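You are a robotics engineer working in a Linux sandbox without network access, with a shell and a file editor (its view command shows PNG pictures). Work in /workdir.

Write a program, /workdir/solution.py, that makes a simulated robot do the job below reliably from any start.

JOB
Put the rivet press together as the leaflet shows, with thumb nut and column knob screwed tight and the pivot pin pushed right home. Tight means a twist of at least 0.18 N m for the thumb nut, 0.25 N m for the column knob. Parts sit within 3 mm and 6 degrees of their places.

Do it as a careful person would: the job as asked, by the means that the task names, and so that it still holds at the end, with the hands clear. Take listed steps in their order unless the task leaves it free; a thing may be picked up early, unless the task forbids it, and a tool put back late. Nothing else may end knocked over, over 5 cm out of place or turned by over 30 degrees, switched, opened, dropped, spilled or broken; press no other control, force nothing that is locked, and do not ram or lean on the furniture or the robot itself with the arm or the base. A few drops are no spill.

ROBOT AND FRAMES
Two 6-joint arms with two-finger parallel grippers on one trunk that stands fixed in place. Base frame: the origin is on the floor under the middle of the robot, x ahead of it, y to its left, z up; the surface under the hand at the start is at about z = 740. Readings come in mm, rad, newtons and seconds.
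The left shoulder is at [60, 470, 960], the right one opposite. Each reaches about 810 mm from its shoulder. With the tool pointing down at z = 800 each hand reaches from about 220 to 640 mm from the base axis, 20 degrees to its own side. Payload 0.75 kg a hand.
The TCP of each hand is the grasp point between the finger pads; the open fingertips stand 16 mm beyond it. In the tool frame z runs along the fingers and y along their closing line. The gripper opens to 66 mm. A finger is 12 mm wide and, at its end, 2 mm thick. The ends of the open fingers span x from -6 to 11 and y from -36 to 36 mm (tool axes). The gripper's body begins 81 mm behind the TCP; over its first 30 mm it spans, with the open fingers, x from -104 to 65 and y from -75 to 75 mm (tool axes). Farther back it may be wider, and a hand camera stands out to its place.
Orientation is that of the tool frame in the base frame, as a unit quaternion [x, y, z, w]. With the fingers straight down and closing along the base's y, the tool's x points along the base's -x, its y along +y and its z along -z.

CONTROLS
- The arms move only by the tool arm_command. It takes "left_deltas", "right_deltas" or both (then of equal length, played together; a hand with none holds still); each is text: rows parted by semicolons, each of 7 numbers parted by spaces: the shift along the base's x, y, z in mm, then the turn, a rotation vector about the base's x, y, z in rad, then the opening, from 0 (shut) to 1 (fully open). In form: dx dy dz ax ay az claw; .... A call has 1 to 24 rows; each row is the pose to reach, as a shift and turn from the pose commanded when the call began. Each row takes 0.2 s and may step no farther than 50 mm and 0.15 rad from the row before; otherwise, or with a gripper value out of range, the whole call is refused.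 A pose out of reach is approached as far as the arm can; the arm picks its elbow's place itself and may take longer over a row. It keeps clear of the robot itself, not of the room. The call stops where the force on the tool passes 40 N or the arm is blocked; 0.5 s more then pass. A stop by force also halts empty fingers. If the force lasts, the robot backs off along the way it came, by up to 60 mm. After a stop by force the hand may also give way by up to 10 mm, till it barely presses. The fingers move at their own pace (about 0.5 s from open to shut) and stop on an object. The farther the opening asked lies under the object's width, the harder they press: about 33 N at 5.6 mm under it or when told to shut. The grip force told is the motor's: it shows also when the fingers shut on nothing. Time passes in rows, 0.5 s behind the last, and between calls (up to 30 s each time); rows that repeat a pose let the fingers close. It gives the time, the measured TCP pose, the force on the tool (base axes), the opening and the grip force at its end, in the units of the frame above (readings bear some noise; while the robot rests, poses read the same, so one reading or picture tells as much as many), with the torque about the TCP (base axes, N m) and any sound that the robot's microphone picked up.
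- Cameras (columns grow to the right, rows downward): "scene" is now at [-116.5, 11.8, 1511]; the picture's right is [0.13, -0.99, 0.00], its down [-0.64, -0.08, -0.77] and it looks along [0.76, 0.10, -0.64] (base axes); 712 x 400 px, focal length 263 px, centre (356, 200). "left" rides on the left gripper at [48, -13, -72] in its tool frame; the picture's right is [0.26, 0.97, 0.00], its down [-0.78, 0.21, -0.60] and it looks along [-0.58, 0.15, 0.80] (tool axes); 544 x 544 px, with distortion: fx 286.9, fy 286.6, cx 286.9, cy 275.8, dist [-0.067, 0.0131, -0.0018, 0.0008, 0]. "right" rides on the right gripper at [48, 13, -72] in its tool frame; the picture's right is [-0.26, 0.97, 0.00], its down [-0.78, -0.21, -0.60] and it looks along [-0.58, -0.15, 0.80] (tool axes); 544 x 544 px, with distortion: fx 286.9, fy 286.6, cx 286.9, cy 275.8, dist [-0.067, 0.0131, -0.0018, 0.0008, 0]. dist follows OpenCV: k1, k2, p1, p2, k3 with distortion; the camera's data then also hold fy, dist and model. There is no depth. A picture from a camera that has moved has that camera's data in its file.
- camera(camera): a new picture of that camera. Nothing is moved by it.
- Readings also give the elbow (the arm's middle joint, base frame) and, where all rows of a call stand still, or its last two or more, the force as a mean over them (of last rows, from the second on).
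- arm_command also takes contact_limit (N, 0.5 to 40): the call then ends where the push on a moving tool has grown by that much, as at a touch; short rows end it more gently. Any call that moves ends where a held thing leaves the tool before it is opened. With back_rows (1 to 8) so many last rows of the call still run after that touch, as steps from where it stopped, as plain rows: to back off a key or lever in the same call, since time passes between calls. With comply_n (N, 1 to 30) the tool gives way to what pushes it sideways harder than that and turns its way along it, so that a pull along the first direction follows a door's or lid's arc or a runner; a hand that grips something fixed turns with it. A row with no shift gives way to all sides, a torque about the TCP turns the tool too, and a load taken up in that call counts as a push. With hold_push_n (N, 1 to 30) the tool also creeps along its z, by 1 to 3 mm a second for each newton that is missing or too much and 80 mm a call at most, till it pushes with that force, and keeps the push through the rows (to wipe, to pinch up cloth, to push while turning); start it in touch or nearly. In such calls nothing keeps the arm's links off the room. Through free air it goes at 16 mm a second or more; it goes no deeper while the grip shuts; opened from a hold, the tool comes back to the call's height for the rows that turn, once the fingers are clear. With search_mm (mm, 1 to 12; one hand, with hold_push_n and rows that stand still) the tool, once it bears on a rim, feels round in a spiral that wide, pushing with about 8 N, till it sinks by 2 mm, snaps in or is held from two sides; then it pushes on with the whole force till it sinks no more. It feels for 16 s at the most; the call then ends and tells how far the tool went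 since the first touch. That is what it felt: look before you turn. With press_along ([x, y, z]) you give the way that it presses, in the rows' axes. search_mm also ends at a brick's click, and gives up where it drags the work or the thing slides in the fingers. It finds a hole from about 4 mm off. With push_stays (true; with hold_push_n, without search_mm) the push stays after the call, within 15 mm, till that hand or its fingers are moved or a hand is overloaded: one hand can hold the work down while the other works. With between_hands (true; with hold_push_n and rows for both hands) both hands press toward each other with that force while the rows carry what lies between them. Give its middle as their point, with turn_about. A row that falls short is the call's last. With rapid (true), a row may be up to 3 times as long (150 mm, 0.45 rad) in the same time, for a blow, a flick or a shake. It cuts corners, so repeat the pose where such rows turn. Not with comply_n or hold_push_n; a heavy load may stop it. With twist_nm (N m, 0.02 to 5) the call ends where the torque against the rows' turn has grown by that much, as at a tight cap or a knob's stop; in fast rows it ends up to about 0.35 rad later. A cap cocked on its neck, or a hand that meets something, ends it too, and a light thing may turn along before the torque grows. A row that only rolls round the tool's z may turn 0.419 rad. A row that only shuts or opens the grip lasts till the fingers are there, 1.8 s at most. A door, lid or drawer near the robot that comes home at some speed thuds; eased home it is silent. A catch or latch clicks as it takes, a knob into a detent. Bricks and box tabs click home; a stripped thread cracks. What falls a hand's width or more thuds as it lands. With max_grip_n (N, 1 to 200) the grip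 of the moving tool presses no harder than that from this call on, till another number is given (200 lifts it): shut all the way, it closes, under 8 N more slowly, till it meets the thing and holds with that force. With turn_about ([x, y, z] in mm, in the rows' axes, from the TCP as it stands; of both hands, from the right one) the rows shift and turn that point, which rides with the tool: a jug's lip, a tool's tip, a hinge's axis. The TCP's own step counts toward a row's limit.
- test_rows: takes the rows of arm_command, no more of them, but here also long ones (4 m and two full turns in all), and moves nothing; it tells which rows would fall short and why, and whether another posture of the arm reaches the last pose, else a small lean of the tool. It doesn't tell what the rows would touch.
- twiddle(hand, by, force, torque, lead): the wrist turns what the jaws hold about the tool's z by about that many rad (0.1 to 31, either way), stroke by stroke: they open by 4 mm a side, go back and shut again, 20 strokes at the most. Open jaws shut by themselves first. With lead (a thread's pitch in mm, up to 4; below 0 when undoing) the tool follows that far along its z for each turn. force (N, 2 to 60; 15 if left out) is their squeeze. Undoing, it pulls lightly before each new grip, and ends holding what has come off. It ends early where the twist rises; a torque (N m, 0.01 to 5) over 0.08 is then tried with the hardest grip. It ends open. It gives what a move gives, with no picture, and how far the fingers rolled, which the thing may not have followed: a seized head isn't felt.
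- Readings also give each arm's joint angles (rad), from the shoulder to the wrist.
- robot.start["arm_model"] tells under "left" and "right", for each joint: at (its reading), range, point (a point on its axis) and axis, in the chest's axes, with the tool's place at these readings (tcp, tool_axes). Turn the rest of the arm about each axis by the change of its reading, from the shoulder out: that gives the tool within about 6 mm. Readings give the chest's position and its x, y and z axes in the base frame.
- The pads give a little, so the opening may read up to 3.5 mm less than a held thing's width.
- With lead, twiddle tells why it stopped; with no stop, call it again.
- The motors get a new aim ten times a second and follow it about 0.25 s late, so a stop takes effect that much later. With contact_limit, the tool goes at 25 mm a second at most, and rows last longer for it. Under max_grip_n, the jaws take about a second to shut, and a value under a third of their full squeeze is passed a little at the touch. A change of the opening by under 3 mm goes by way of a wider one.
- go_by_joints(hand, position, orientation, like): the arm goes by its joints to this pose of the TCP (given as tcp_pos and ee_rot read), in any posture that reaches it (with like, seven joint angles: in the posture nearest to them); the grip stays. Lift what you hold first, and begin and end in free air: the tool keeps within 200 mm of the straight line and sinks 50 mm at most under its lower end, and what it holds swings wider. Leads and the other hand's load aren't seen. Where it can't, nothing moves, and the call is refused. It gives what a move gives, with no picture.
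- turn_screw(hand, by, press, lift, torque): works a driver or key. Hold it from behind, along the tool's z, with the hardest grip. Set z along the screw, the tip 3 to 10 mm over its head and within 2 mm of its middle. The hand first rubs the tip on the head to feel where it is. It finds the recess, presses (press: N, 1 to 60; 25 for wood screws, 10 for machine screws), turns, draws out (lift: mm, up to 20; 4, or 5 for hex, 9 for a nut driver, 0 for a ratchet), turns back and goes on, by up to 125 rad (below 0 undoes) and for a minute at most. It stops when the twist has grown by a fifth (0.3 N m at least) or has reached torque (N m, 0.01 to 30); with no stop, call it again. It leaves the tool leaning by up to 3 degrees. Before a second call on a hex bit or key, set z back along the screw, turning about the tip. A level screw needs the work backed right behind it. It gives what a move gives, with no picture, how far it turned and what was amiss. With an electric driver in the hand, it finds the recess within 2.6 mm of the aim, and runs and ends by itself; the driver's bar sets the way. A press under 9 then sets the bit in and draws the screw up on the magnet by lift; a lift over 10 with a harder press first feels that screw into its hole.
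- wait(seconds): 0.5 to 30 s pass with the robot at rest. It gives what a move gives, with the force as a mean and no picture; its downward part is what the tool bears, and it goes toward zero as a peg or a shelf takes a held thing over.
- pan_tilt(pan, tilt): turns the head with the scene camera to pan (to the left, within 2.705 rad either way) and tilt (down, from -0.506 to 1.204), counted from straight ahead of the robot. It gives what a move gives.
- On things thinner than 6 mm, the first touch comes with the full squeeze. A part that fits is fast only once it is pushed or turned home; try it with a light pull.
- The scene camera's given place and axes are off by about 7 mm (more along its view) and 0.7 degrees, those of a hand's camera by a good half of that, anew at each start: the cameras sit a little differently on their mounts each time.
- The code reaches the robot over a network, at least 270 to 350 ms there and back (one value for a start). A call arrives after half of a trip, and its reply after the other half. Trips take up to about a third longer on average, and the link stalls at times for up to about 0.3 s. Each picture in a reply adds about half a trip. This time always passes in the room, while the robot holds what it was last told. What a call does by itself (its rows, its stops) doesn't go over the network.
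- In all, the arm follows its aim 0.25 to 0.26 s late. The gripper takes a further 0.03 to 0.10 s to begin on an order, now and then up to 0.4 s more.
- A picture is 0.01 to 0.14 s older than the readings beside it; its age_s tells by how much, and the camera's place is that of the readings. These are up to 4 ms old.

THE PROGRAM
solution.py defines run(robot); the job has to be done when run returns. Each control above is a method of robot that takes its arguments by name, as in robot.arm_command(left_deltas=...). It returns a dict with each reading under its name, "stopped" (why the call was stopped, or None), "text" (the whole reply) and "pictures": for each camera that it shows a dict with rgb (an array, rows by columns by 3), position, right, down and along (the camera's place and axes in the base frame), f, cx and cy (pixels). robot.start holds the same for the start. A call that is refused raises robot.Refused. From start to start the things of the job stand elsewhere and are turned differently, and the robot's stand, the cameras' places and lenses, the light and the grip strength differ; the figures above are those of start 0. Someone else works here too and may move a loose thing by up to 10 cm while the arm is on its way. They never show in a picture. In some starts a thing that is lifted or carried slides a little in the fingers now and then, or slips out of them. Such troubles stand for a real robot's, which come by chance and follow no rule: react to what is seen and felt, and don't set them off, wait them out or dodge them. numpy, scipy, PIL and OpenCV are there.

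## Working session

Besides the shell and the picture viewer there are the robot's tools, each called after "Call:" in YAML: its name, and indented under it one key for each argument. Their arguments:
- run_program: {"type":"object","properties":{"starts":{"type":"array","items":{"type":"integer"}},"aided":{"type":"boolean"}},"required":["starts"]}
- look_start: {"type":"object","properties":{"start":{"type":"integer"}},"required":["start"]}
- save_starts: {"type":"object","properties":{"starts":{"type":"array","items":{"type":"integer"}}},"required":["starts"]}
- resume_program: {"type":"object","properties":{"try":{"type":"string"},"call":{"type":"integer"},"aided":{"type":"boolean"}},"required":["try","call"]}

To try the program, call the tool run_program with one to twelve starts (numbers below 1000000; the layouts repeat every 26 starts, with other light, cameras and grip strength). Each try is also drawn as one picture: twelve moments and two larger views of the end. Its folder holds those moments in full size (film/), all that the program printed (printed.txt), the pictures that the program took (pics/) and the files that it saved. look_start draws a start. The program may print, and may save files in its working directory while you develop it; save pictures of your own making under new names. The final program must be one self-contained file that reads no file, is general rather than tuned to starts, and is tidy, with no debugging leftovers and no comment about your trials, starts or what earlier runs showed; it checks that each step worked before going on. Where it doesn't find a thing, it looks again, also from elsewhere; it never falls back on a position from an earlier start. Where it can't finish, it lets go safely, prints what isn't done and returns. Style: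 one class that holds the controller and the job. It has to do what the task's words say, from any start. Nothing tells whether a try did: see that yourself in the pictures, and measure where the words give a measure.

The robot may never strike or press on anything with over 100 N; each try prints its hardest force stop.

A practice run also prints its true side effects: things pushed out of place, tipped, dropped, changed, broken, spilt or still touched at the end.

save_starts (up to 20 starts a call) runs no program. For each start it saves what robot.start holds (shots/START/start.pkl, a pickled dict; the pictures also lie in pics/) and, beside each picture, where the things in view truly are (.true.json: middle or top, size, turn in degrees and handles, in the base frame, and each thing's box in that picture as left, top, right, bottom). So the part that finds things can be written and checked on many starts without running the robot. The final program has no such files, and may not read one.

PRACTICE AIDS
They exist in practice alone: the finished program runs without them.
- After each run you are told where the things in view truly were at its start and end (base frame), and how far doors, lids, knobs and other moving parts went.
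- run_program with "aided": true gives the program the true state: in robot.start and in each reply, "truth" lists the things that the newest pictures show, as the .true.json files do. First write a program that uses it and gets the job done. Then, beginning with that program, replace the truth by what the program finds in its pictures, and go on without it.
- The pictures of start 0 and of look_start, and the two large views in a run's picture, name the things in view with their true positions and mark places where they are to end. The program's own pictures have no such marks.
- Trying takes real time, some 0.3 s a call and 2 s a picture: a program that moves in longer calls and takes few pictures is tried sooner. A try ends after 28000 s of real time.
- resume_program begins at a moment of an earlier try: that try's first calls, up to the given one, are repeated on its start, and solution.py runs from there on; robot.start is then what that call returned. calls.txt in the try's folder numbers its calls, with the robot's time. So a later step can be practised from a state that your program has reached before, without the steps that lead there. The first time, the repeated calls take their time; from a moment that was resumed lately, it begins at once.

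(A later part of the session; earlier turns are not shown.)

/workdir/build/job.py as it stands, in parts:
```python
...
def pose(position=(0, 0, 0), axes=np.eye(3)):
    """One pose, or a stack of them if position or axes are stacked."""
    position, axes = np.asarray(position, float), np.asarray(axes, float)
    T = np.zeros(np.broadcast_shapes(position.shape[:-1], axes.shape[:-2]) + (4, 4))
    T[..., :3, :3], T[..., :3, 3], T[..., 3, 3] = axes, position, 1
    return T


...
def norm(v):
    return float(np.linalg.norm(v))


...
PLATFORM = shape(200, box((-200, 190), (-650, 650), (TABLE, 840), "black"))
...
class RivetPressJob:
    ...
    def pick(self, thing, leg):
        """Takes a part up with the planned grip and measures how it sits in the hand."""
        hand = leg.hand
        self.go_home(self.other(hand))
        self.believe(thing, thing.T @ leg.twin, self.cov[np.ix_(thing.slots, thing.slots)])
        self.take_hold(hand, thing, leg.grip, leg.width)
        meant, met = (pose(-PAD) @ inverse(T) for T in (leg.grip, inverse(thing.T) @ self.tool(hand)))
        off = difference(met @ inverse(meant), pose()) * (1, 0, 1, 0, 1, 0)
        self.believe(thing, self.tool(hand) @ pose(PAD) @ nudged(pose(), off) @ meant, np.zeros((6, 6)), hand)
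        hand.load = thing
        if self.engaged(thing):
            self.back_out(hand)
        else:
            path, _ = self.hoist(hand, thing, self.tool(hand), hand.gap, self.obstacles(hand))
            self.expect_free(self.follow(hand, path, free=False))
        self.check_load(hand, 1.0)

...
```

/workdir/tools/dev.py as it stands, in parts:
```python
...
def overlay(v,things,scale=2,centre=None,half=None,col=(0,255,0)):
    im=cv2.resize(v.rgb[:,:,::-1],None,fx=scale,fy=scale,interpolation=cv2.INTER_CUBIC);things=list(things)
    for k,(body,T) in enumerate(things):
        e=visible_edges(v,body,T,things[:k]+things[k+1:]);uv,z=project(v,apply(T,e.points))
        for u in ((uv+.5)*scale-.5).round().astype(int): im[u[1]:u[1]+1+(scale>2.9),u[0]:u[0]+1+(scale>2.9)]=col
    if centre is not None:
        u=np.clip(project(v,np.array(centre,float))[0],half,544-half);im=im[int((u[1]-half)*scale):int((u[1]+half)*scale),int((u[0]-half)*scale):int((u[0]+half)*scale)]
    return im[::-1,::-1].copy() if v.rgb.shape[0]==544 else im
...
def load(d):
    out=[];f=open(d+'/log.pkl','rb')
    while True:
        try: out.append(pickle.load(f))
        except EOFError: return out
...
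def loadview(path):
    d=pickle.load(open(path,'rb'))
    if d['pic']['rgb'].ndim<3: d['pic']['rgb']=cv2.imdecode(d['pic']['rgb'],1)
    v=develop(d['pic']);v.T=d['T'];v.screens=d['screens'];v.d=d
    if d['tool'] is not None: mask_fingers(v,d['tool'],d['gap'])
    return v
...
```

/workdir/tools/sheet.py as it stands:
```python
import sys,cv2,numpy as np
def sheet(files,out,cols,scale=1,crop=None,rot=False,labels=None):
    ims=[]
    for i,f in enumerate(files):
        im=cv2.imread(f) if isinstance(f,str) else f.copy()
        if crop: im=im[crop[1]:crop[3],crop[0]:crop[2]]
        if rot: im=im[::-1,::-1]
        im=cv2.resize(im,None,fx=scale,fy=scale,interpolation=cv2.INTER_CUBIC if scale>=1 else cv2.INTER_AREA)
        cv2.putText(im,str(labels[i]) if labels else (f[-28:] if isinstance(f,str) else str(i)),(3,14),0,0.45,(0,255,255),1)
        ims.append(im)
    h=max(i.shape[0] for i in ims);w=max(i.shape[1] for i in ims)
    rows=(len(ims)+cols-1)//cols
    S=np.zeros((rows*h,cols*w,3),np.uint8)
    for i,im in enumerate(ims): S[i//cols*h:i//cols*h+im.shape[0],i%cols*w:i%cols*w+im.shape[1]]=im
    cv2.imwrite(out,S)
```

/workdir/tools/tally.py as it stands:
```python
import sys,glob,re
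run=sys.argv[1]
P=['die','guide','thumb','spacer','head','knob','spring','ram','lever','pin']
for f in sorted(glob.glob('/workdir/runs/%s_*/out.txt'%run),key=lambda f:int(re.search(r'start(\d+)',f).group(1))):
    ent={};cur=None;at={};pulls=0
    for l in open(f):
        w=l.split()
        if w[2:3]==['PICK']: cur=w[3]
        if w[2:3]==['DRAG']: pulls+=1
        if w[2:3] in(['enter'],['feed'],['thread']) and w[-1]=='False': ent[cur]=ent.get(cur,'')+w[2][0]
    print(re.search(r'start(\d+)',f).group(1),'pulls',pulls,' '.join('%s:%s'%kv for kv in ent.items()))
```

```bash
cd /workdir && grep -n -B6 -A3 "SETBACK" runs/048_start104/out.txt | cut -c1-230 | head -24; echo; grep -n -B22 -A3 "SETBACK" runs/048_start111/out.txt | cut -c1-230 | sed -n 1,26p; cat /tmp/z1.py
```

```text
482- 721  1476 POKE pin begin out 0.4 sw -0.5 head [-0.4  2. ] ram [ -0.7 -49. ] lever [ -2.  -83.9] pin [  5.6 -13.2] knob y-81.0 F [ 2.2  4.7 -1.4]
483- 725  1494 cpu route 5s
484- 725  1494 cpu route 5s
485- 727  1515 cpu watch 13s
486- 727  1515 watch from [-204.3  -43.9   26.4]
487- 728  1515 look r [-0.5 0.6 0.1 | -0.2 0.1 0.0] foot:0.55/1.0 ram:0.83/1.4 head:0.72/0.5 guide:0.70/1.5 lever:0.74/1.0 spacer:0.85/1.6 thumbn:0.71/2.6 spring:0.69/1.2 die:0.84/0.9
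488: 728  1515 SETBACK the pin is not where it should be @ ['advance', 'push_pin_home', 'poke', 'sighted']
489- 728  1515 CHECKPOINT sb728 call 728
490- 735  1539 look l [0.5 0.3 -0.1 | -0.0 0.1 -0.1] head:0.67/0.9 foot:0.58/0.8 lever:0.53/0.6 guide:0.60/0.4 spacer:0.75/1.0 thumbn:0.64/2.0 die:0.79/1.0 knob:0.69/1.1 spring:0.62/1.3
491- 737  1548 SEEK pin 5.4 [295.0, 108.0] z[892.0, 913.0] y168.0 t90
--
519- 771  1603 CHECKPOINT pin_done call 771
520- 771  1603 POKE pin begin out 0.2 sw -1.7 head [-1.4  1.8] ram [ -2.6 -49.4] lever [ -4.2 -83.3] pin [  3.7 -13.6] knob y-81.0 F [2.9 5.2 0.1]
521- 775  1620 cpu route 3s
522- 777  1636 cpu watch 8s
523- 777  1636 watch from [-205.7  -43.4   27.3]
524- 778  1636 look r [-0.2 0.1 -0.1 | -0.2 0.1 -0.0] foot:0.56/1.0 head:0.72/1.3 ram:0.83/0.9 guide:0.69/1.6 lever:0.74/1.3 spacer:0.87/0.3 thumbn:0.73/0.7 spring:0.74/1.1 die:0.82/0.6
525: 778  1636 SETBACK the pin is not where it should be @ ['advance', 'push_pin_home', 'poke', 'sighted']
526- 778  1636 CHECKPOINT sb778 call 778
527- 785  1660 look l [0.5 -0.9 -0.2 | 0.4 0.0 0.2] head:0.67/0.9 foot:0.51/2.7 !lever:0.81/1.7 guide:0.64/2.1 knob:0.72/1.4 spacer:0.79/1.4 !ram:0.76/1.6 die:0.73/1.7 spring:0.57/0.6 thumbn:0.64/0.4
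528- 787  1671 SEEK pin 5.2 [295.0, 110.0] z[890.0, 914.0] y168.0 t90

505- 738  1487 look l [-0.0 0.0 0.0 | -0.0 0.0 -0.0] lever:0.68/1.3 head:0.66/0.7 foot:0.55/0.5 ram:0.71/0.5 pin:0.55/0.7 guide:0.72/0.7 spacer:0.65/0.6 spring:0.74/0.6 knob:0.75/0.5 die:0.69/0.7
506- 739  1487 look r [0.0 -0.1 -0.1 | -0.1 0.1 -0.0] lever:0.70/1.4 head:0.66/1.1 foot:0.61/1.8 ram:0.66/0.8 guide:0.51/0.7 pin:0.64/0.2 spring:0.74/0.6 thumbn:0.83/1.2 die:0.65/1.0 spacer:0.62/0.4
507- 739  1487 POKE pin step air 0.8 out -0.1 sw -3.7 head [-1.8  1.3] ram [ -4. -51.] lever [ -4.1 -83.4] pin [  2.9 -13.6] knob y163.0 F [-1.1 -8.7  1.9]
508- 739  1487 POKE pin step air 0.8 out -0.1 sw -3.7 head [-1.8  1.3] ram [ -4. -51.] lever [ -4.1 -83.4] pin [  2.9 -13.6] knob y163.0 F [-1.1 -8.7  1.9]
509- 742  1494 look l [0.0 0.0 0.0 | -0.0 0.0 -0.0] lever:0.72/0.7 head:0.67/0.7 foot:0.57/0.4 ram:0.69/0.4 pin:0.67/1.1 guide:0.72/0.3 spacer:0.68/0.2 spring:0.78/0.7 knob:0.75/0.2 die:0.72/0.6
510- 743  1494 look r [-0.7 -0.3 -0.2 | -0.2 -0.1 0.1] lever:0.72/1.6 head:0.66/1.6 foot:0.61/1.4 ram:0.79/0.8 guide:0.61/0.5 pin:0.71/0.2 spring:0.77/1.0 thumbn:0.75/0.4 die:0.74/0.8 !spacer:0.62/0.7 knob:0.88/0.6
511- 743  1494 POKE pin end out -0.1 sw -2.9 head [-1.8  1.3] ram [ -3.  -51.2] lever [ -3.1 -83.5] pin [  2.9 -13.6] knob y163.0 F [ 4.   2.  -0.8]
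512- 743  1494 POKE head begin out -0.1 sw -2.9 head [-1.8  1.3] ram [ -3.  -51.2] lever [ -3.1 -83.5] pin [  2.9 -13.6] knob y163.0 F [0.2 1.8 0.2]
513- 748  1514 watch from [ -11.9 -120.8   68.9]
514- 749  1514 look l [-0.4 -0.5 0.2 | -0.1 0.0 -0.1] foot:0.59/0.8 die:0.87/1.9 guide:0.73/2.4 head:0.67/0.6
515- 751  1517 look r [-0.6 -0.7 0.1 | 0.0 -0.0 0.0] foot:0.63/1.7 !lever:0.71/1.8 guide:0.72/1.8 head:0.69/1.6 ram:0.74/1.3 thumbn:0.67/1.4 die:0.83/0.9 spacer:0.83/1.3 pin:0.43/0.4 spring:0.41/0.3
516- 752  1517 look l [0.1 -0.2 -0.0 | -0.1 0.0 0.0] foot:0.56/1.1 guide:0.77/1.2 die:0.85/0.7
517- 752  1517 POKE head step air 9.6 out -0.1 sw -2.5 head [-1.8  1.3] ram [ -3.  -51.2] lever [ -3.1 -83.5] pin [  2.9 -13.6] knob y163.0 F [-1.6  4.9  0.4]
518- 754  1520 look r [0.0 -0.1 0.1 | 0.0 0.0 0.0] foot:0.60/1.3 !lever:0.65/0.9 guide:0.72/0.9 head:0.64/0.9 ram:0.74/1.2 thumbn:0.70/0.6 die:0.82/0.5 spacer:0.77/1.0 pin:0.44/0.5 !spring:0.32/0.7
519- 755  1520 look l [0.1 0.1 -0.1 | 0.0 -0.0 0.1] foot:0.50/1.6 guide:0.73/1.0 die:0.81/0.6
520- 755  1520 POKE head step air 3.0 out -0.1 sw -2.2 head [-1.8  1.3] ram [ -2.1 -51.3] lever [ -3.1 -83.5] pin [  3.9 -13.8] knob y163.0 F [-2.1  5.5  0.5]
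521- 755  1520 POKE head step air 3.0 out -0.1 sw -2.2 head [-1.8  1.3] ram [ -2.1 -51.3] lever [ -3.1 -83.5] pin [  3.9 -13.8] knob y163.0 F [-2.1  5.5  0.5]
522- 757  1523 look r [0.0 -0.0 0.0 | 0.0 0.0 0.0] foot:0.60/0.8 !lever:0.63/1.1 guide:0.73/0.9 head:0.68/1.3 ram:0.79/0.6 thumbn:0.68/0.5 die:0.84/0.6 spacer:0.78/1.0 pin:0.44/0.2 spring:0.43/1.2
523- 758  1523 look l [-0.0 -0.1 0.0 | -0.0 0.0 0.0] foot:0.52/1.0 guide:0.75/2.0 die:0.80/0.4
524- 758  1523 POKE head step air 3.1 out -0.1 sw -0.2 head [-0.8  1.1] ram [ -0.9 -50.5] lever [ -0.1 -84. ] pin [  4.9 -13.9] knob y163.0 F [0.5 0.7 1.7]
525- 760  1526 look r [0.0 -0.0 0.0 | 0.0 0.0 0.0] foot:0.59/0.7 !lever:0.80/0.6 guide:0.71/0.7 head:0.71/0.5 ram:0.76/0.9 thumbn:0.68/0.2 die:0.82/0.6 spacer:0.75/0.6 pin:0.36/0.2 spring:0.41/1.6
526- 761  1526 look l [-0.3 0.6 0.2 | 0.0 0.2 -0.0] foot:0.56/1.9 die:0.86/0.7 !ram:0.83/0.4
527: 761  1526 SETBACK the head is not where it should be @ ['advance', 'straighten', 'poke', 'sighted']
528- 761  1526 CHECKPOINT sb761 call 761
529- 767  1547 look r [0.2 -0.0 0.4 | -0.0 0.4 0.1] foot:0.51/1.3 guide:0.72/1.6 spacer:0.56/1.6 !lever:0.33/3.3 knob:0.67/1.9 thumbn:0.71/2.1 !pin:0.37/0.7 die:0.74/1.5 spring:0.69/2.5
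530- 769  1556 SEEK head 0.8 [327.0, -114.0] z[827.0, 915.0] y-82.0 t1
import sys;sys.path[:0]=['/workdir/tools']
from dev import *
run,thing,x,y,z,half,scale,cols=sys.argv[1:9];ims=[];labs=[]
for n in sys.argv[9:]:
    v=loadview(glob.glob(f'/workdir/runs/{run}*/views/{int(n):04d}.pkl')[0]);th=v.d['things']
    v.rgb=(255*(v.rgb/255.)**.65).astype(np.uint8)
    ims.append(overlay(v,[(BODIES[k],T) for k,T in th.items()],float(scale),apply(th[thing.replace('_',' ')],(float(x),float(y),float(z))),int(half)));labs.append(n+v.d['hand'][0])
sheet(ims,'/workdir/v/a.png',int(cols),labels=labs)
```

View /workdir/runs/048_start106/film.png

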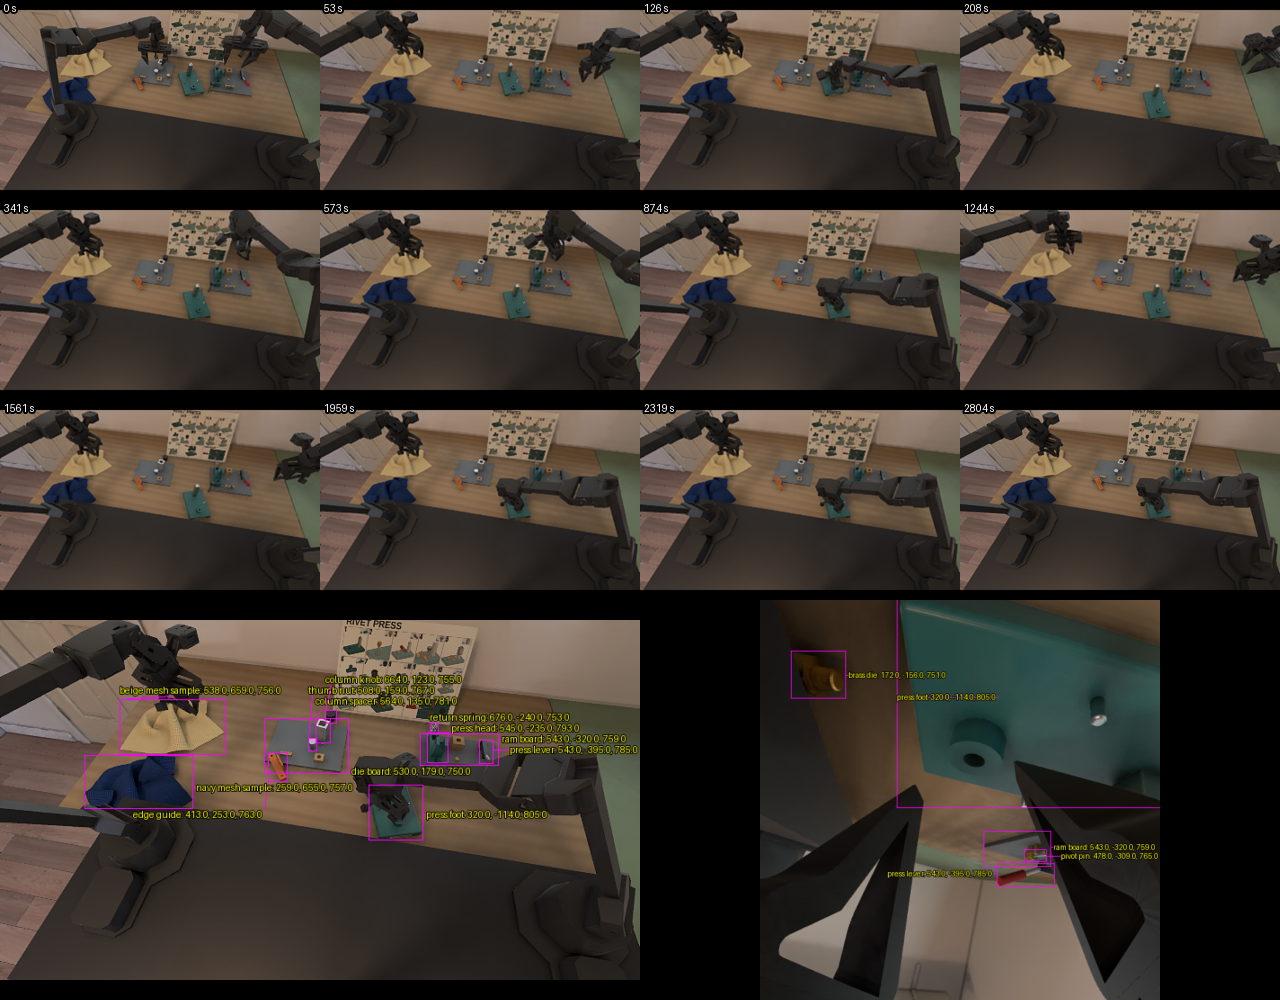

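```bash
cd /workdir && cat > /tmp/k2.py <<'E'
import sys;sys.path[:0]=['/workdir/tools']
from dev import *
L=[]
for f in sorted(glob.glob('/workdir/runs/048_start1[01][04789]/views/*.pkl')):
    d=pickle.load(open(f,'rb'));T=d['T']
    if T[0,2]<-0.45: L.append((T[2,3]-60*-T[0,2],f,T[:3,3].round(),T[:3,2].round(2)))
L.sort(key=lambda a:a[0]);seen=set();ims=[];labs=[]
for _,f,p,z in L:
    k=(f.split('/')[-3],tuple((p/40).round()))
    if k in seen: continue
    seen.add(k);print(f[-30:],p,z)
    v=loadview(f);v.rgb=(255*(v.rgb/255.)**.5).astype(np.uint8)
    ims.append(overlay(v,[(PLATFORM,pose())],1));labs.append(f[-22:])
    if len(ims)==4: break
sheet(ims,'/workdir/v/a.png',2,labels=labs)
E
python3 /tmp/k2.py; grep -n -B8 -A2 "left the tool" runs/048_start106/out.txt | cut -c1-200 | head -14
```

```text
ns/048_start109/views/0513.pkl [397. 346. 795.] [-0.6 -0.8 -0.1]
ns/048_start110/views/0205.pkl [380. -38. 811.] [-0.5  0.9 -0. ]
ns/048_start110/views/0190.pkl [379. -40. 812.] [-0.5  0.9 -0. ]
ns/048_start109/views/0511.pkl [396. 347. 826.] [-0.6 -0.8 -0.1]
29-  96   233 CHECKPOINT survey96 call 96
30-  96   233 PLAN die 4.4 ['l w22 ->(272,-128) up0 tilt30']
31-  96   233 PICK die l w22 ->(272,-128) up0 tilt30 [493.0, 76.0] z[749.0, 777.0] y78.0 t0
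32-  98   250 look l [0.4 -1.1 -0.3 | -0.0 -0.0 -0.1] dieboa:0.53/1.9 thumbn:0.59/4.6 die:0.75/2.3 knob:0.83/1.2
33- 100   253 look l [-0.0 -0.0 -0.6 | -0.0 -0.0 -0.1] dieboa:0.44/1.3 die:0.74/1.2 thumbn:0.65/2.9
34- 104   259 look l [0.2 -0.1 0.1 | -0.0 -0.0 0.0] dieboa:0.48/1.1 !die:0.18/0.7 thumbn:0.58/4.1 spacer:0.38/2.3
35- 104   259 gap 20.0 inhand [1.8 1.0 -12.6 | -2.2 -3.1 0.0] F [ 0.   0.3 -2.3]
36- 105   266 take over left
37: 106   267 STOP stopped in row 23 (left hand): the held thing left the tool; the commanded pose is now the measured one
38: 106   267 SETBACK stopped in row 23 (left hand): the held thing left the tool; the commanded pose is now the measured one @ ['advance', 'install', 'mount', 'hover', 'travel', 'expect_free']
39- 106   267 CHECKPOINT sb106 call 106
40- 110   279 look r [-0.3 -0.1 -0.7 | -0.4 0.1 -0.0] foot:0.55/2.1 ramboa:0.72/1.5 pin:0.55/2.1
```

View /workdir/v/a.png

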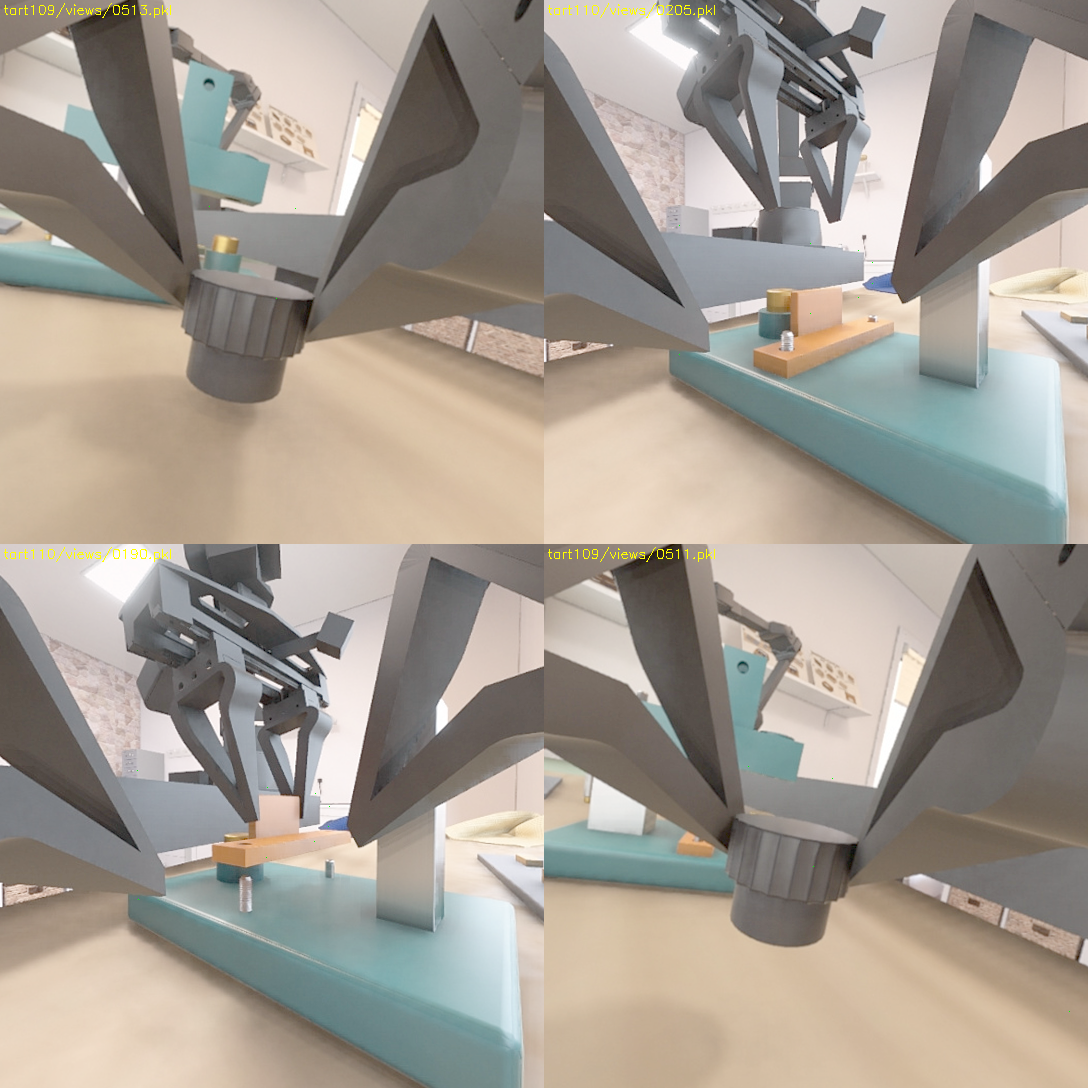

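```bash
cd /workdir && python3 /tmp/z1.py 048_start106 die 0 0 20 70 3.5 3 98 100 104; grep -h "inhand" runs/04[678]_*/out.txt | awk '{print}' | python3 -c "
import sys,re
import numpy as np
for l in sys.stdin:
    v=[float(x) for x in re.findall(r'-?\d+\.\d',l.split('inhand')[1])[:6]]
    if np.linalg.norm(v[:3])>5 or np.linalg.norm(v[3:])>12: print(l.strip()[:110])
" | head -50; grep -c inhand runs/04[678]_*/out.txt | awk -F: '{s+=$2} END{print s}'
```

```text
555  1166 gap 13.4 inhand [0.4 3.2 -5.6 | 10.7 -0.0 0.8] F [ 0.4  0.2 -4.9]
880  1916 gap 13.6 inhand [-0.1 5.5 -7.8 | 12.4 0.6 0.9] F [ 1.  -1.6 -4. ]
721  1586 gap 13.4 inhand [0.0 3.1 -6.0 | 11.8 0.5 0.5] F [ 0.3  1.  -5.4]
586  1200 gap 23.8 inhand [-0.6 -4.0 8.2 | -0.7 0.4 -0.0] F [ 0.5  0.4 -4.3]
437   958 gap 35.4 inhand [0.2 -5.3 1.8 | -4.8 -0.3 -0.3] F [ 0.2 -0.7 -4.3]
753  1708 gap 21.2 inhand [0.0 -2.9 5.5 | -0.2 -0.6 -0.0] F [ 5.9  1.4 -2.4]
648  1396 gap 13.4 inhand [0.2 3.4 -5.8 | 10.9 0.3 0.7] F [-0.2 -0.1 -4.5]
562  1202 gap 13.6 inhand [0.4 3.3 -6.4 | 11.1 -0.3 0.8] F [-0.3  0.1 -4.4]
260   544 gap 24.0 inhand [0.5 2.7 10.9 | 1.4 -0.5 0.0] F [-0.8 -0.3 -3.3]
795  1688 gap 16.4 inhand [1.3 -6.1 0.2 | -9.4 -1.1 -0.1] F [ 2.6  4.4 -1.9]
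104   259 gap 20.0 inhand [1.8 1.0 -12.6 | -2.2 -3.1 0.0] F [ 0.   0.3 -2.3]
648  1415 gap 13.6 inhand [0.8 0.7 -5.3 | 5.6 -1.1 0.7] F [-1.2  0.1 -5.3]
680  1496 gap 16.1 inhand [-0.1 -9.4 -0.6 | -9.9 0.5 -0.2] F [ 2.3  5.  -0.4]
774  1618 gap 16.3 inhand [-0.4 -7.0 -0.8 | -7.9 0.4 -0.0] F [ 2.4  4.7 -2.3]
193   418 gap 25.4 inhand [-0.1 -4.4 4.1 | -0.5 -0.2 -0.1] F [ 0.3 -0.8 -3.3]
275   690 gap 20.3 inhand [0.4 -2.8 4.2 | -0.4 -0.8 0.0] F [ 0.3 -0.5 -1.8]
489
```

View /workdir/v/a.png

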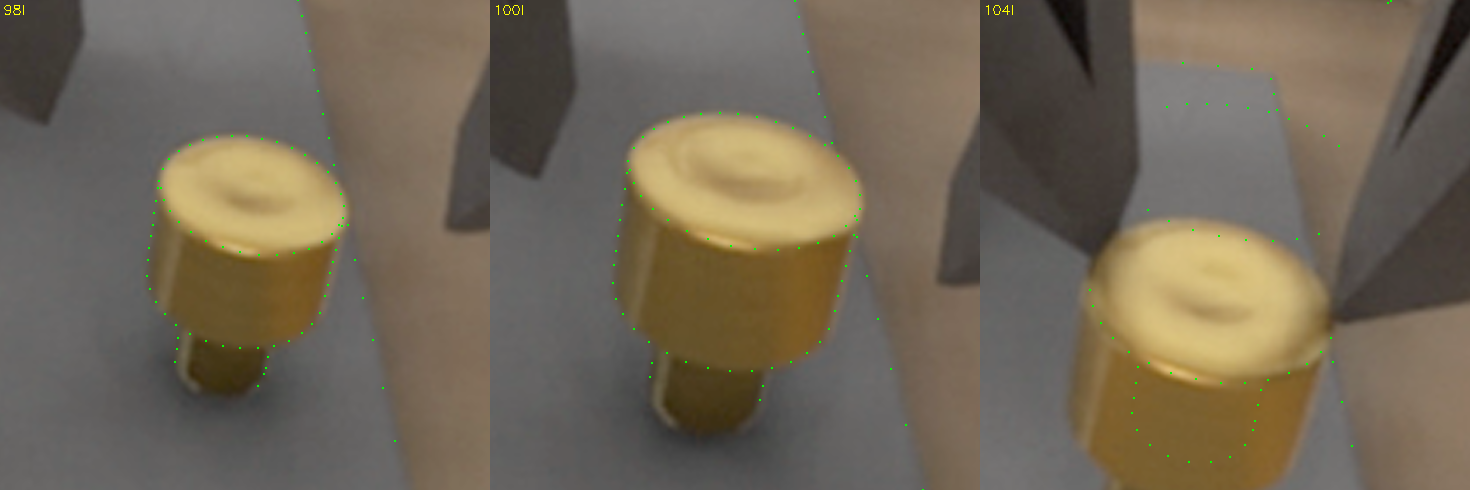

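```bash
cd /workdir && cat > /tmp/k3.py <<'E'
import sys;sys.path[:0]=['/workdir/tools']
from dev import *
for f in sorted(glob.glob('/workdir/runs/04[5678]_*/out.txt')):
    L=open(f).read().split('\n');i=0
    P=[i for i,l in enumerate(L) if ' PICK ' in l]
    for a,b in zip(P,P[1:]+[len(L)]):
        blk=L[a:b];m=re.search(r'PICK (.*?) [lr] w(\d+)',blk[0]);n=m.group(1)
        ih=[l for l in blk if 'inhand' in l];sb=[l for l in blk if 'SETBACK' in l and ('left the tool' in l or 'slipped' in l or 'check_load' in l)]
        v=[float(x) for x in re.findall(r'-?\d+\.\d',ih[0].split('gap')[1])[:7]] if ih else None
        big=v and n not in('lever','pin') and norm(v[1:4])>4
        if sb or big: print(f.split('/')[-2][2:].replace('start',''),blk[0][:11],n,'w',m.group(2),v,'->',sb and re.sub(r'stopped in |: the held.*one|\'advance\', \'install\', |\'','',sb[0])[:110])
E
python3 /tmp/k3.py
```

```text
5_52  205   464  die w 22 [20.6, -2.6, 1.3, 3.0, -2.6, 1.6, 0.5] -> []
5_52  693  1448  head w 32 [31.7, 1.2, -4.0, -0.1, -3.8, -0.3, 1.3] -> []
5_53  557  1153  spring w 21 [20.9, 0.2, 4.3, -1.4, 1.3, -0.3, -0.0] -> []
5_53  667  1382  lever w 14 None ->  675  1404 SETBACK the lever has slipped out @ [pick, check_load]
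5_56  315   656  head w 33 [32.8, -5.1, 0.7, -18.7, -0.7, -0.8, 0.9] -> []
5_57  130   302  die w 22 [20.6, -0.6, 4.1, 6.1, 1.2, 0.4, 0.1] -> []
5_59   57   145  ram w 24 [24.1, -0.0, 4.7, -4.1, 0.2, -0.0, 0.0] -> []
5_59  454   933  knob w 37 None ->  462   953 SETBACK the knob has slipped out @ [pick, check_load]
5_59  642  1385  ram w 24 [23.7, -1.1, 3.4, -1.9, 0.6, 0.7, -0.0] -> []
5_60   39    84  head w 32 [31.5, 0.5, -1.5, -9.3, -0.1, -0.2, -0.1] -> []
5_61  621  1280  ram w 14 [13.2, 0.2, -4.4, -1.1, -5.8, -0.2, 0.0] -> []
5_61 1002  2026  lever w 14 [13.4, -1.1, 0.5, -0.1, 0.4, 1.3, 0.7] -> 1013  2054 SETBACK row 8 (left hand) @ [mount, hover, travel, expect_free]
5_62  680  1440  ram w 14 [13.0, 0.6, -4.8, 1.1, -4.6, -0.7, 0.0] -> []
5_63   57   142  head w 32 [31.8, -0.9, -3.1, -4.1, -0.0, 1.0, 0.1] -> []
6_69   39    87  die w 22 [20.2, 0.3, -0.3, -1.0, -0.6, 0.0, -0.0] ->   49   135 SETBACK row 4 (left hand) @ [advance, bring_foot, set_aside, put_down, travel, expect_free]
6_77  573  1168  ram w 24 [23.8, -0.6, -4.0, 8.2, -0.7, 0.4, -0.0] -> []
7_102  428   936  spacer w 36 [35.4, 0.2, -5.3, 1.8, -4.8, -0.3, -0.3] -> []
7_78  192   442  guide w 44 [43.2, 0.5, -0.2, -0.7, -0.6, -0.9, 0.1] ->  205   471 SETBACK row 9 (left hand) @ [put_down, travel, expect_free]
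7_78  287   657  guide w 44 [43.0, -0.0, -0.1, -0.1, 0.1, -0.2, -0.2] ->  297   676 SETBACK row 10 (left hand) @ [mount, hover, travel, expect_free]
7_78  369   828  thumb nut w 26 None ->  378   850 SETBACK row 9 (left hand) @ [pick, expect_free]
7_78  492  1113  spacer w 36 [35.5, 0.7, 0.3, -1.0, -0.1, -0.6, -0.3] ->  507  1156 SETBACK the spacer is not where it should be @ [mount, insert, <genexpr>, enter, line_up, review, c
7_78  743  1682  spring w 21 [21.2, 0.0, -2.9, 5.5, -0.2, -0.6, -0.0] -> []
7_79  409   886  knob w 37 [35.8, -0.1, 0.2, -0.2, -0.2, 0.3, 0.0] ->  421   917 SETBACK row 1 (left hand) @ [put_down, travel, expect_free]
7_83  498  1063  ram w 24 [24.0, -1.7, 0.3, 0.0, 0.1, 1.2, -0.0] ->  511  1095 SETBACK row 19 (right hand) @ [mount, hover, travel, expect_free]
7_89  247   514  thumb nut w 26 [24.0, 0.5, 2.7, 10.9, 1.4, -0.5, 0.0] -> []
7_99  138   328  die w 22 None ->  145   346 SETBACK the die has slipped out @ [pick, check_load]
7_99  349   787  spacer w 36 [35.2, -0.2, 0.6, -0.5, 0.6, 0.2, 0.2] ->  361   818 SETBACK row 9 (left hand) @ [mount, hover, travel, expect_free]
7_99  504  1127  knob w 37 [36.4, 0.2, 2.2, 3.9, -0.8, 0.2, -0.1] -> []
8_106   96   233  die w 22 [20.0, 1.8, 1.0, -12.6, -2.2, -3.1, 0.0] ->  106   267 SETBACK row 23 (left hand) @ [mount, hover, travel, expect_free]
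8_107  295   647  thumb nut w 26 None ->  303   662 SETBACK row 9 (right hand) @ [pick, expect_free]
8_109  191   484  die w 22 [20.3, -0.5, 0.4, 0.6, -1.1, 0.3, 0.0] ->  222   552 SETBACK the die is not where it should be @ [mount, insert, feed, review, check_load, sighted]
8_117  182   396  thumb nut w 26 [25.4, -0.1, -4.4, 4.1, -0.5, -0.2, -0.1] -> []
8_126  265   663  die w 22 [20.3, 0.4, -2.8, 4.2, -0.4, -0.8, 0.0] -> []
8_126  464  1063  head w 32 [31.9, -0.0, 0.8, -0.2, 0.0, -0.0, 0.0] ->  476  1093 SETBACK row 24 (left hand) @ [mount, hover, travel, expect_free]
8_126  740  1651  lever w 14 None ->  752  1684 SETBACK the lever has slipped out @ [pick, check_load]
```

```bash
cd /workdir && sed -n 529,580p runs/048_start111/out.txt | grep -v "cpu\|CHECKP" | cut -c1-220
```

```text
 767  1547 look r [0.2 -0.0 0.4 | -0.0 0.4 0.1] foot:0.51/1.3 guide:0.72/1.6 spacer:0.56/1.6 !lever:0.33/3.3 knob:0.67/1.9 thumbn:0.71/2.1 !pin:0.37/0.7 die:0.74/1.5 spring:0.69/2.5
 769  1556 SEEK head 0.8 [327.0, -114.0] z[827.0, 915.0] y-82.0 t1
 769  1556 SEATED head [-0.0 0.4 0.8 | 0.3 -0.1 -0.3] [327.0, -114.0] z[827.0, 915.0] y-82.0 t1
 769  1556 POKE pin begin out inf sw -0.8 head [-0.8  1.1] ram [ -0.9 -50.5] lever [ -0.1 -84. ] pin [  4.9 -13.9] knob y163.0 F [3.8 1.4 1.6]
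 772  1581 watch from [-244.2   54.5   76.6]
 773  1581 look r [0.2 0.2 0.1 | -0.1 0.2 0.0] head:0.56/0.2 foot:0.58/0.5 guide:0.61/0.4 !pin:0.14/3.3 thumbn:0.72/0.7 !ram:0.16/4.0 die:0.72/0.8 spacer:0.50/1.2 knob:0.80/2.3 !spring:0.10/1.3
 775  1585 look l [-0.4 -0.1 0.9 | 0.2 0.1 -0.1] !lever:0.25/2.0 foot:0.45/1.3 head:0.51/2.6 guide:0.65/4.0 ram:0.41/1.4 spacer:0.75/1.0 die:0.81/1.6
 776  1585 look r [0.0 -0.2 -0.3 | 0.1 -0.2 0.0] head:0.51/1.5 foot:0.62/1.3 guide:0.55/1.5 pin:0.65/1.6 !lever:0.14/4.8 !ram:0.01/1.3 thumbn:0.83/1.2 die:0.58/0.6 !spring:0.10/1.5 spacer:0.52/0.4
 776  1585 SETBACK the lever has left its seat @ ['advance', 'push_pin_home', 'poke', 'check_press']
 782  1604 look r [0.0 0.0 0.0 | 0.0 0.0 0.0] !head:0.32/3.6 !foot:0.19/4.4 !ram:0.10/2.0 !pin:0.18/1.9 !spring:0.01/0.1 !guide:0.22/2.1 !thumbn:0.28/3.8
 783  1610 SEEK lever False [237.0, -122.0] z[888.0, 963.0] y-91.0 t1
 783  1610 SURVEY ['lever']
 819  1688 FOUND lever:NONE
 821  1722 look r [0.9 0.5 0.5 | -0.2 -0.2 -0.2] head:0.55/1.0 !foot:0.71/0.8 !ram:0.18/2.8 guide:0.76/3.3 !pin:0.45/3.7 thumbn:0.82/1.8 !spring:0.72/1.8
 822  1728 SEEK lever False [236.0, -122.0] z[888.0, 963.0] y-90.0 t1
 858  1804 FOUND lever:NONE
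 860  1839 look r [0.4 0.4 1.3 | -0.1 -0.1 0.1] head:0.52/1.8 !foot:0.71/1.5 guide:0.72/3.3 !ram:0.19/2.6 !pin:0.40/3.7 thumbn:0.80/3.0
 861  1844 SEEK lever False [236.0, -122.0] z[888.0, 963.0] y-90.0 t1
 895  1917 FOUND lever:NONE
 897  1951 look r [-0.4 -0.1 0.7 | 0.3 0.1 -0.3] head:0.54/1.0 !foot:0.67/1.8 guide:0.78/1.5 !ram:0.18/3.5 !pin:0.15/3.9 thumbn:0.78/3.3 !spring:0.33/1.8
 899  1960 SEEK lever False [237.0, -129.0] z[888.0, 963.0] y-86.0 t1
 899  1960 SETBACK not to be found: lever @ ['advance', 'survey']
 902  1970 look r [0.2 1.7 0.3 | 0.5 0.0 -0.2] head:0.56/2.7 !foot:0.28/0.8 guide:0.48/0.7 !ram:0.30/3.3 !pin:0.00/0.4 !thumbn:0.34/1.6
 904  1979 SEEK lever False [237.0, -131.0] z[888.0, 963.0] y-85.0 t1
 904  1979 SURVEY ['lever']
 940  2056 FOUND lever:NONE
 943  2094 look r [0.3 0.4 1.0 | 0.1 0.0 0.2] head:0.58/1.3 !foot:0.67/1.4 guide:0.52/3.5 !ram:0.33/4.4 thumbn:0.78/1.8 !pin:0.35/4.0 !spring:0.20/1.8
 944  2100 SEEK lever -0.1 [237.0, -132.0] z[888.0, 963.0] y-85.0 t1
 944  2100 NOT SEATED lever [-1.3 -1.5 0.0 | 2.8 -5.9 -1.3] [237.0, -132.0] z[888.0, 963.0] y-85.0 t1
 944  2100 PLAN lever 6.4 ['r w14 ->(235,-125) up0 tilt40']
 944  2100 PICK lever r w14 ->(235,-125) up0 tilt40 [237.0, -132.0] z[888.0, 963.0] y-85.0 t1
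 947  2110 look r [-0.5 3.2 -0.3 | 0.3 0.1 0.1] lever:0.65/2.5 head:0.85/1.5 pin:0.59/3.1 !ram:0.05/4.3 !spring:0.05/3.7
 949  2113 look r [-0.2 0.9 -0.1 | -0.0 0.1 -0.0] lever:0.69/2.0 head:0.77/0.6 !pin:0.18/0.5 !spring:0.19/0.8
 953  2120 look r [0.7 1.0 -0.1 | 0.1 0.0 0.2] lever:0.52/1.9 head:0.42/3.5 !pin:0.35/0.3 !spring:0.11/0.6
 953  2120 gap 13.8 inhand [1.0 0.0 3.3 | -3.8 -0.5 0.5] F [  0.4   0.7 -24.9]
 954  2123 take over right
 956  2127 take over right
 958  2134 watch from [ 18.2 200.7  62.9]
 958  2134 q [ 0.8  0.5  1.4  0.4  1.7 -2.4]
 959  2134 look r [-0.4 -0.1 -0.6 | -0.0 0.1 -0.1] lever:0.51/1.7 head:0.65/2.6 pin:0.49/0.7 !spring:0.12/0.8
 960  2134 look l [0.3 7.8 -0.5 | -0.1 -0.0 -0.3] !foot:0.61/2.7 head:0.62/0.3 guide:0.59/1.8 !lever:0.11/0.8 spacer:0.51/2.0 pin:0.49/3.0 knob:0.69/3.0 !ram:0.25/2.3 thumbn:0.48/1.5 die:0.90/2.8 !spring:0.27/3.4
```

```bash
cd /workdir && python3 tools/tally.py 048; awk '$1>=800 && $1<=935' runs/048_start113/out.txt | grep -v "cpu\|CHECKP\|look\|take over" | cut -c1-170 | head -50; grep -n -B3 -A6 "no grip" runs/048_start108/out.txt | cut -c1-200
```

```text
104 pulls 5 lever:f pin:e
105 pulls 6 
106 pulls 2 
107 pulls 4 guide:e
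108 pulls 5 pin:e
109 pulls 5 
110 pulls 4 
111 pulls 5 spring:eee
113 pulls 11 pin:eeeeeeeeee
117 pulls 2 
126 pulls 5 
128 pulls 11 spacer:ff
 800  1671     rubbed h 33.9 miss [-0.4  0.1  0.2] turn [ 3.8 -0.2 -0.8] F [-0.7 -1.9  0.4] gap 16.3
 802  1671     (33.9 [-0.4  0.1  0.2]) true (887.0, 94) h 33.6 miss [-0.4  0.1  0.4] turn [ 4.  -0.5 -0.9] F [-0.7 -1.9  0.4] gap 16.3
 802  1671 enter 38 True
 810  1684     (-0.4 [ 0.3 -0.1  0.5]) true (891.0, 90) h 0.1 miss [-0.5  0.1  0.7] turn [ 0.7 -0.3  0.4] F [ -3.5 -10.5  -0.8] gap 16.3
 810  1684 feed True
 815  1691 SEATED pin [0.4 -0.3 0.3 | 25.6 102.0 0.1] [302.0, 108.0] z[890.0, 915.0] y167.0 t90
 815  1691 POKE pin begin out 0.2 sw -2.4 head [-1.4  1.8] ram [ -3.6 -49.6] lever [ -3.2 -83.1] pin [  2.7 -13.7] knob y149.0 F [ 2.2  4.5 -1.6]
 821  1725 watch from [-205.   -43.6   25.8]
 822  1725 SETBACK the pin is not where it should be @ ['advance', 'push_pin_home', 'poke', 'sighted']
 831  1761 SEEK pin 5.3 [302.0, 108.0] z[890.0, 915.0] y167.0 t90
 831  1761 NOT SEATED pin [-0.7 -5.3 -1.0 | -1.1 0.2 -2.3] [302.0, 108.0] z[890.0, 915.0] y167.0 t90
 831  1761 PLAN pin 5.7 ['r w17 ->(304,132) up90 tilt75']
 831  1761 PICK pin r w17 ->(304,132) up90 tilt75 [302.0, 108.0] z[890.0, 915.0] y167.0 t90
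 839  1779 gap 16.5 inhand [0.5 -1.6 -0.6 | -2.0 0.1 -0.1] F [ 2.5  4.5 -3.3]
 842  1788 watch from [-134.    60.9   85.9]
 842  1788 q [ 0.9  0.6  1.8  1.9  0.9 -1.3]
 844  1788 REFIT pin [9.6 2.5 4.2 | 4.0 -0.3 -9.8]
 844  1788     (46.6 [ 1.7 -0.4  2.6]) true (894.0, 96) h 42.0 miss [ 9.8 -2.3  6.7] turn [ 4.3 -0.5 -9.4] F [-2.1 -1.9  1.2] gap 16.5
 849  1797     (41.8 [-0.3  0.1 -0.8]) true (890.0, 92) h 41.7 miss [ 0.1 -0.  -1.7] turn [-1.  -0.8 -2.1] F [ 0.6 -0.6  0.4] gap 16.5
 850  1800     pre-rub h 37.7 miss [-0.7  0.2 -0.9] turn [-0.9 -0.9 -2.9] F [-0.1 -0.4  0.3] gap 16.5
 851  1806     rubbed h 36.8 miss [-0.3  0.1 -0.3] turn [-0.6 -1.2 -3.2] F [-1.1 -3.5 -1.2] gap 16.5
 853  1806     (36.8 [-0.3  0.1 -0.3]) true (891.0, 90) h 37.5 miss [-0.5  0.1 -1.9] turn [-1.7 -0.4 -2.2] F [-1.1 -3.5 -1.2] gap 16.5
 853  1806     pre-rub h 37.5 miss [-0.5  0.1 -1.9] turn [-1.7 -0.4 -2.2] F [-1.1 -3.5 -1.2] gap 16.5
 854  1813     rubbed h 37.0 miss [ 0.9 -0.2 -0.7] turn [-1.3 -0.5 -2.3] F [-0.5 -5.5 -1.2] gap 16.5
 856  1813     (37.0 [ 0.9 -0.2 -0.7]) true (892.0, 90) h 37.3 miss [ 0.6 -0.1 -1.8] turn [-2.5 -1.2 -2.1] F [-0.5 -5.5 -1.2] gap 16.5
 856  1813 enter 38 False
 859  1817     (49.9 [  0.4  -0.1 -11.7]) true (883.0, 89) h 50.5 miss [  0.6  -0.1 -11.4] turn [-3.5 -0.1 -2.5] F [ 2.2  3.7 -2.8] gap 16.5
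 864  1823     (42.0 [-0.8  0.2 -1.4]) true (890.0, 92) h 42.3 miss [-0.4  0.1 -1.7] turn [-0.2  0.2 -1.9] F [ 0.6  0.1 -0.7] gap 16.5
 865  1827     pre-rub h 38.1 miss [ 0.3 -0.1 -0.6] turn [ 0.2 -0.1 -2.9] F [-2.1 -5.5  0.6] gap 16.5
 866  1833     rubbed h 37.7 miss [-0.1  0.  -1.2] turn [-0.  -0.2 -3. ] F [-1.9 -9.1 -0.6] gap 16.5
 868  1833     (37.7 [-0.1  0.  -1.2]) true (891.0, 93) h 38.4 miss [-0.3  0.1 -1.3] turn [ 0.  -0.5 -2.7] F [-1.9 -9.1 -0.6] gap 16.5
 868  1833     pre-rub h 38.4 miss [-0.3  0.1 -1.3] turn [ 0.  -0.5 -2.7] F [-1.9 -9.1 -0.6] gap 16.5
 869  1840     rubbed h 38.0 miss [-0.6  0.1 -1.2] turn [ 0.1 -0.6 -2.7] F [-1.7 -9.1 -0.6] gap 16.5
 871  1840     (38.0 [-0.6  0.1 -1.2]) true (891.0, 93) h 38.0 miss [-0.4  0.1 -1.5] turn [-0.2 -1.1 -2.7] F [-1.7 -9.1 -0.6] gap 16.5
 871  1840 enter 38 False
 874  1844     (49.6 [ -1.1   0.2 -10.3]) true (883.0, 92) h 49.7 miss [ -1.2   0.3 -10.2] turn [-1.1 -0.  -3.1] F [ 3.4  3.2 -3.1] gap 16.5
 879  1850     (41.6 [-0.8  0.2 -0.5]) true (891.0, 93) h 41.8 miss [-1.   0.2 -0.5] turn [-0.2 -0.2 -1.5] F [-0.4 -0.6 -0.6] gap 16.5
 880  1854     pre-rub h 38.0 miss [-0.1  0.   0.2] turn [ 0.2 -0.8 -2.3] F [-0.2 -5.2  1.2] gap 16.5
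 881  1860     rubbed h 37.9 miss [-0.3  0.1 -0.7] turn [ 0.1 -1.2 -2.3] F [-0.6 -6.8 -0.5] gap 16.5
 883  1860     (37.9 [-0.3  0.1 -0.7]) true (890.0, 93) h 38.5 miss [-0.4  0.1 -0.9] turn [ 0.1 -1.4 -1.6] F [-0.6 -6.8 -0.5] gap 16.5
 883  1860     pre-rub h 38.5 miss [-0.4  0.1 -0.9] turn [ 0.1 -1.4 -1.6] F [-0.6 -6.8 -0.5] gap 16.5
 884  1867     rubbed h 38.0 miss [-0.4  0.1 -1.1] turn [ 0.2 -1.7 -1.7] F [-1.7 -7.4 -1.5] gap 16.5
 886  1867     (38.0 [-0.4  0.1 -1.1]) true (890.0, 93) h 38.3 miss [-1.   0.3 -1.5] turn [-0.3 -1.8 -0.8] F [-1.7 -7.4 -1.5] gap 16.5
 886  1867 enter 38 False
 889  1870 REFIT pin [2.5 -1.1 -1.9 | -2.1 0.7 -3.0]
 889  1870     (49.6 [ -0.4   0.1 -10. ]) true (883.0, 92) h 50.1 miss [  2.5  -0.6 -12.5] turn [-3.3  1.3 -4.9] F [1.8 3.6 0.6] gap 16.5
 894  1877     (41.1 [-0.7  0.2  0.4]) true (892.0, 96) h 40.7 miss [-0.9  0.2  0.5] turn [ 0.1 -2.4 -2. ] F [ 0.2 -0.8  0.1] gap 16.5
 895  1881     pre-rub h 37.7 miss [-0.8  0.2  1.6] turn [ 0.7 -3.  -2.5] F [-0.7 -7.   1. ] gap 16.5
 896  1886     rubbed h 37.3 miss [-0.9  0.2 -0.4] turn [ 0.2 -3.3 -2.7] F [-1.  -8.8 -0.6] gap 16.5
 898  1886 REFIT pin [-3.4 -0.7 1.8 | 0.9 -0.7 3.6]
178- 312   662 look l [0.1 -0.1 0.3 | -0.1 -0.1 -0.1] foot:0.66/1.3 ramboa:0.63/1.3 spacer:0.77/1.4 guide:0.89/1.9 lever:0.77/1.0 thumbn:0.64/1.0 pin:0.61/1.1 spring:0.56/1.4
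179- 312   662 SEATED spacer [-0.5 -0.5 0.7 | 0.8 1.0 179.8] [372.0, 97.0] z[764.0, 828.0] y-128.0 t0
180- 312   662 CHECKPOINT spacer_done call 312
181: 312   662 SETBACK no grip brings the head to its place @ ['advance', 'install', 'plan']
182- 312   662 CHECKPOINT sb312 call 312
183- 315   676 SURVEY ['head']
184- 351   756 cpu identify 5s
185- 351   756 FOUND head:2
186- 351   756 CHECKPOINT survey351 call 351
187- 351   756 PLAN head 7.5 ['l w33 ->(329,132) up0 tilt50']
```

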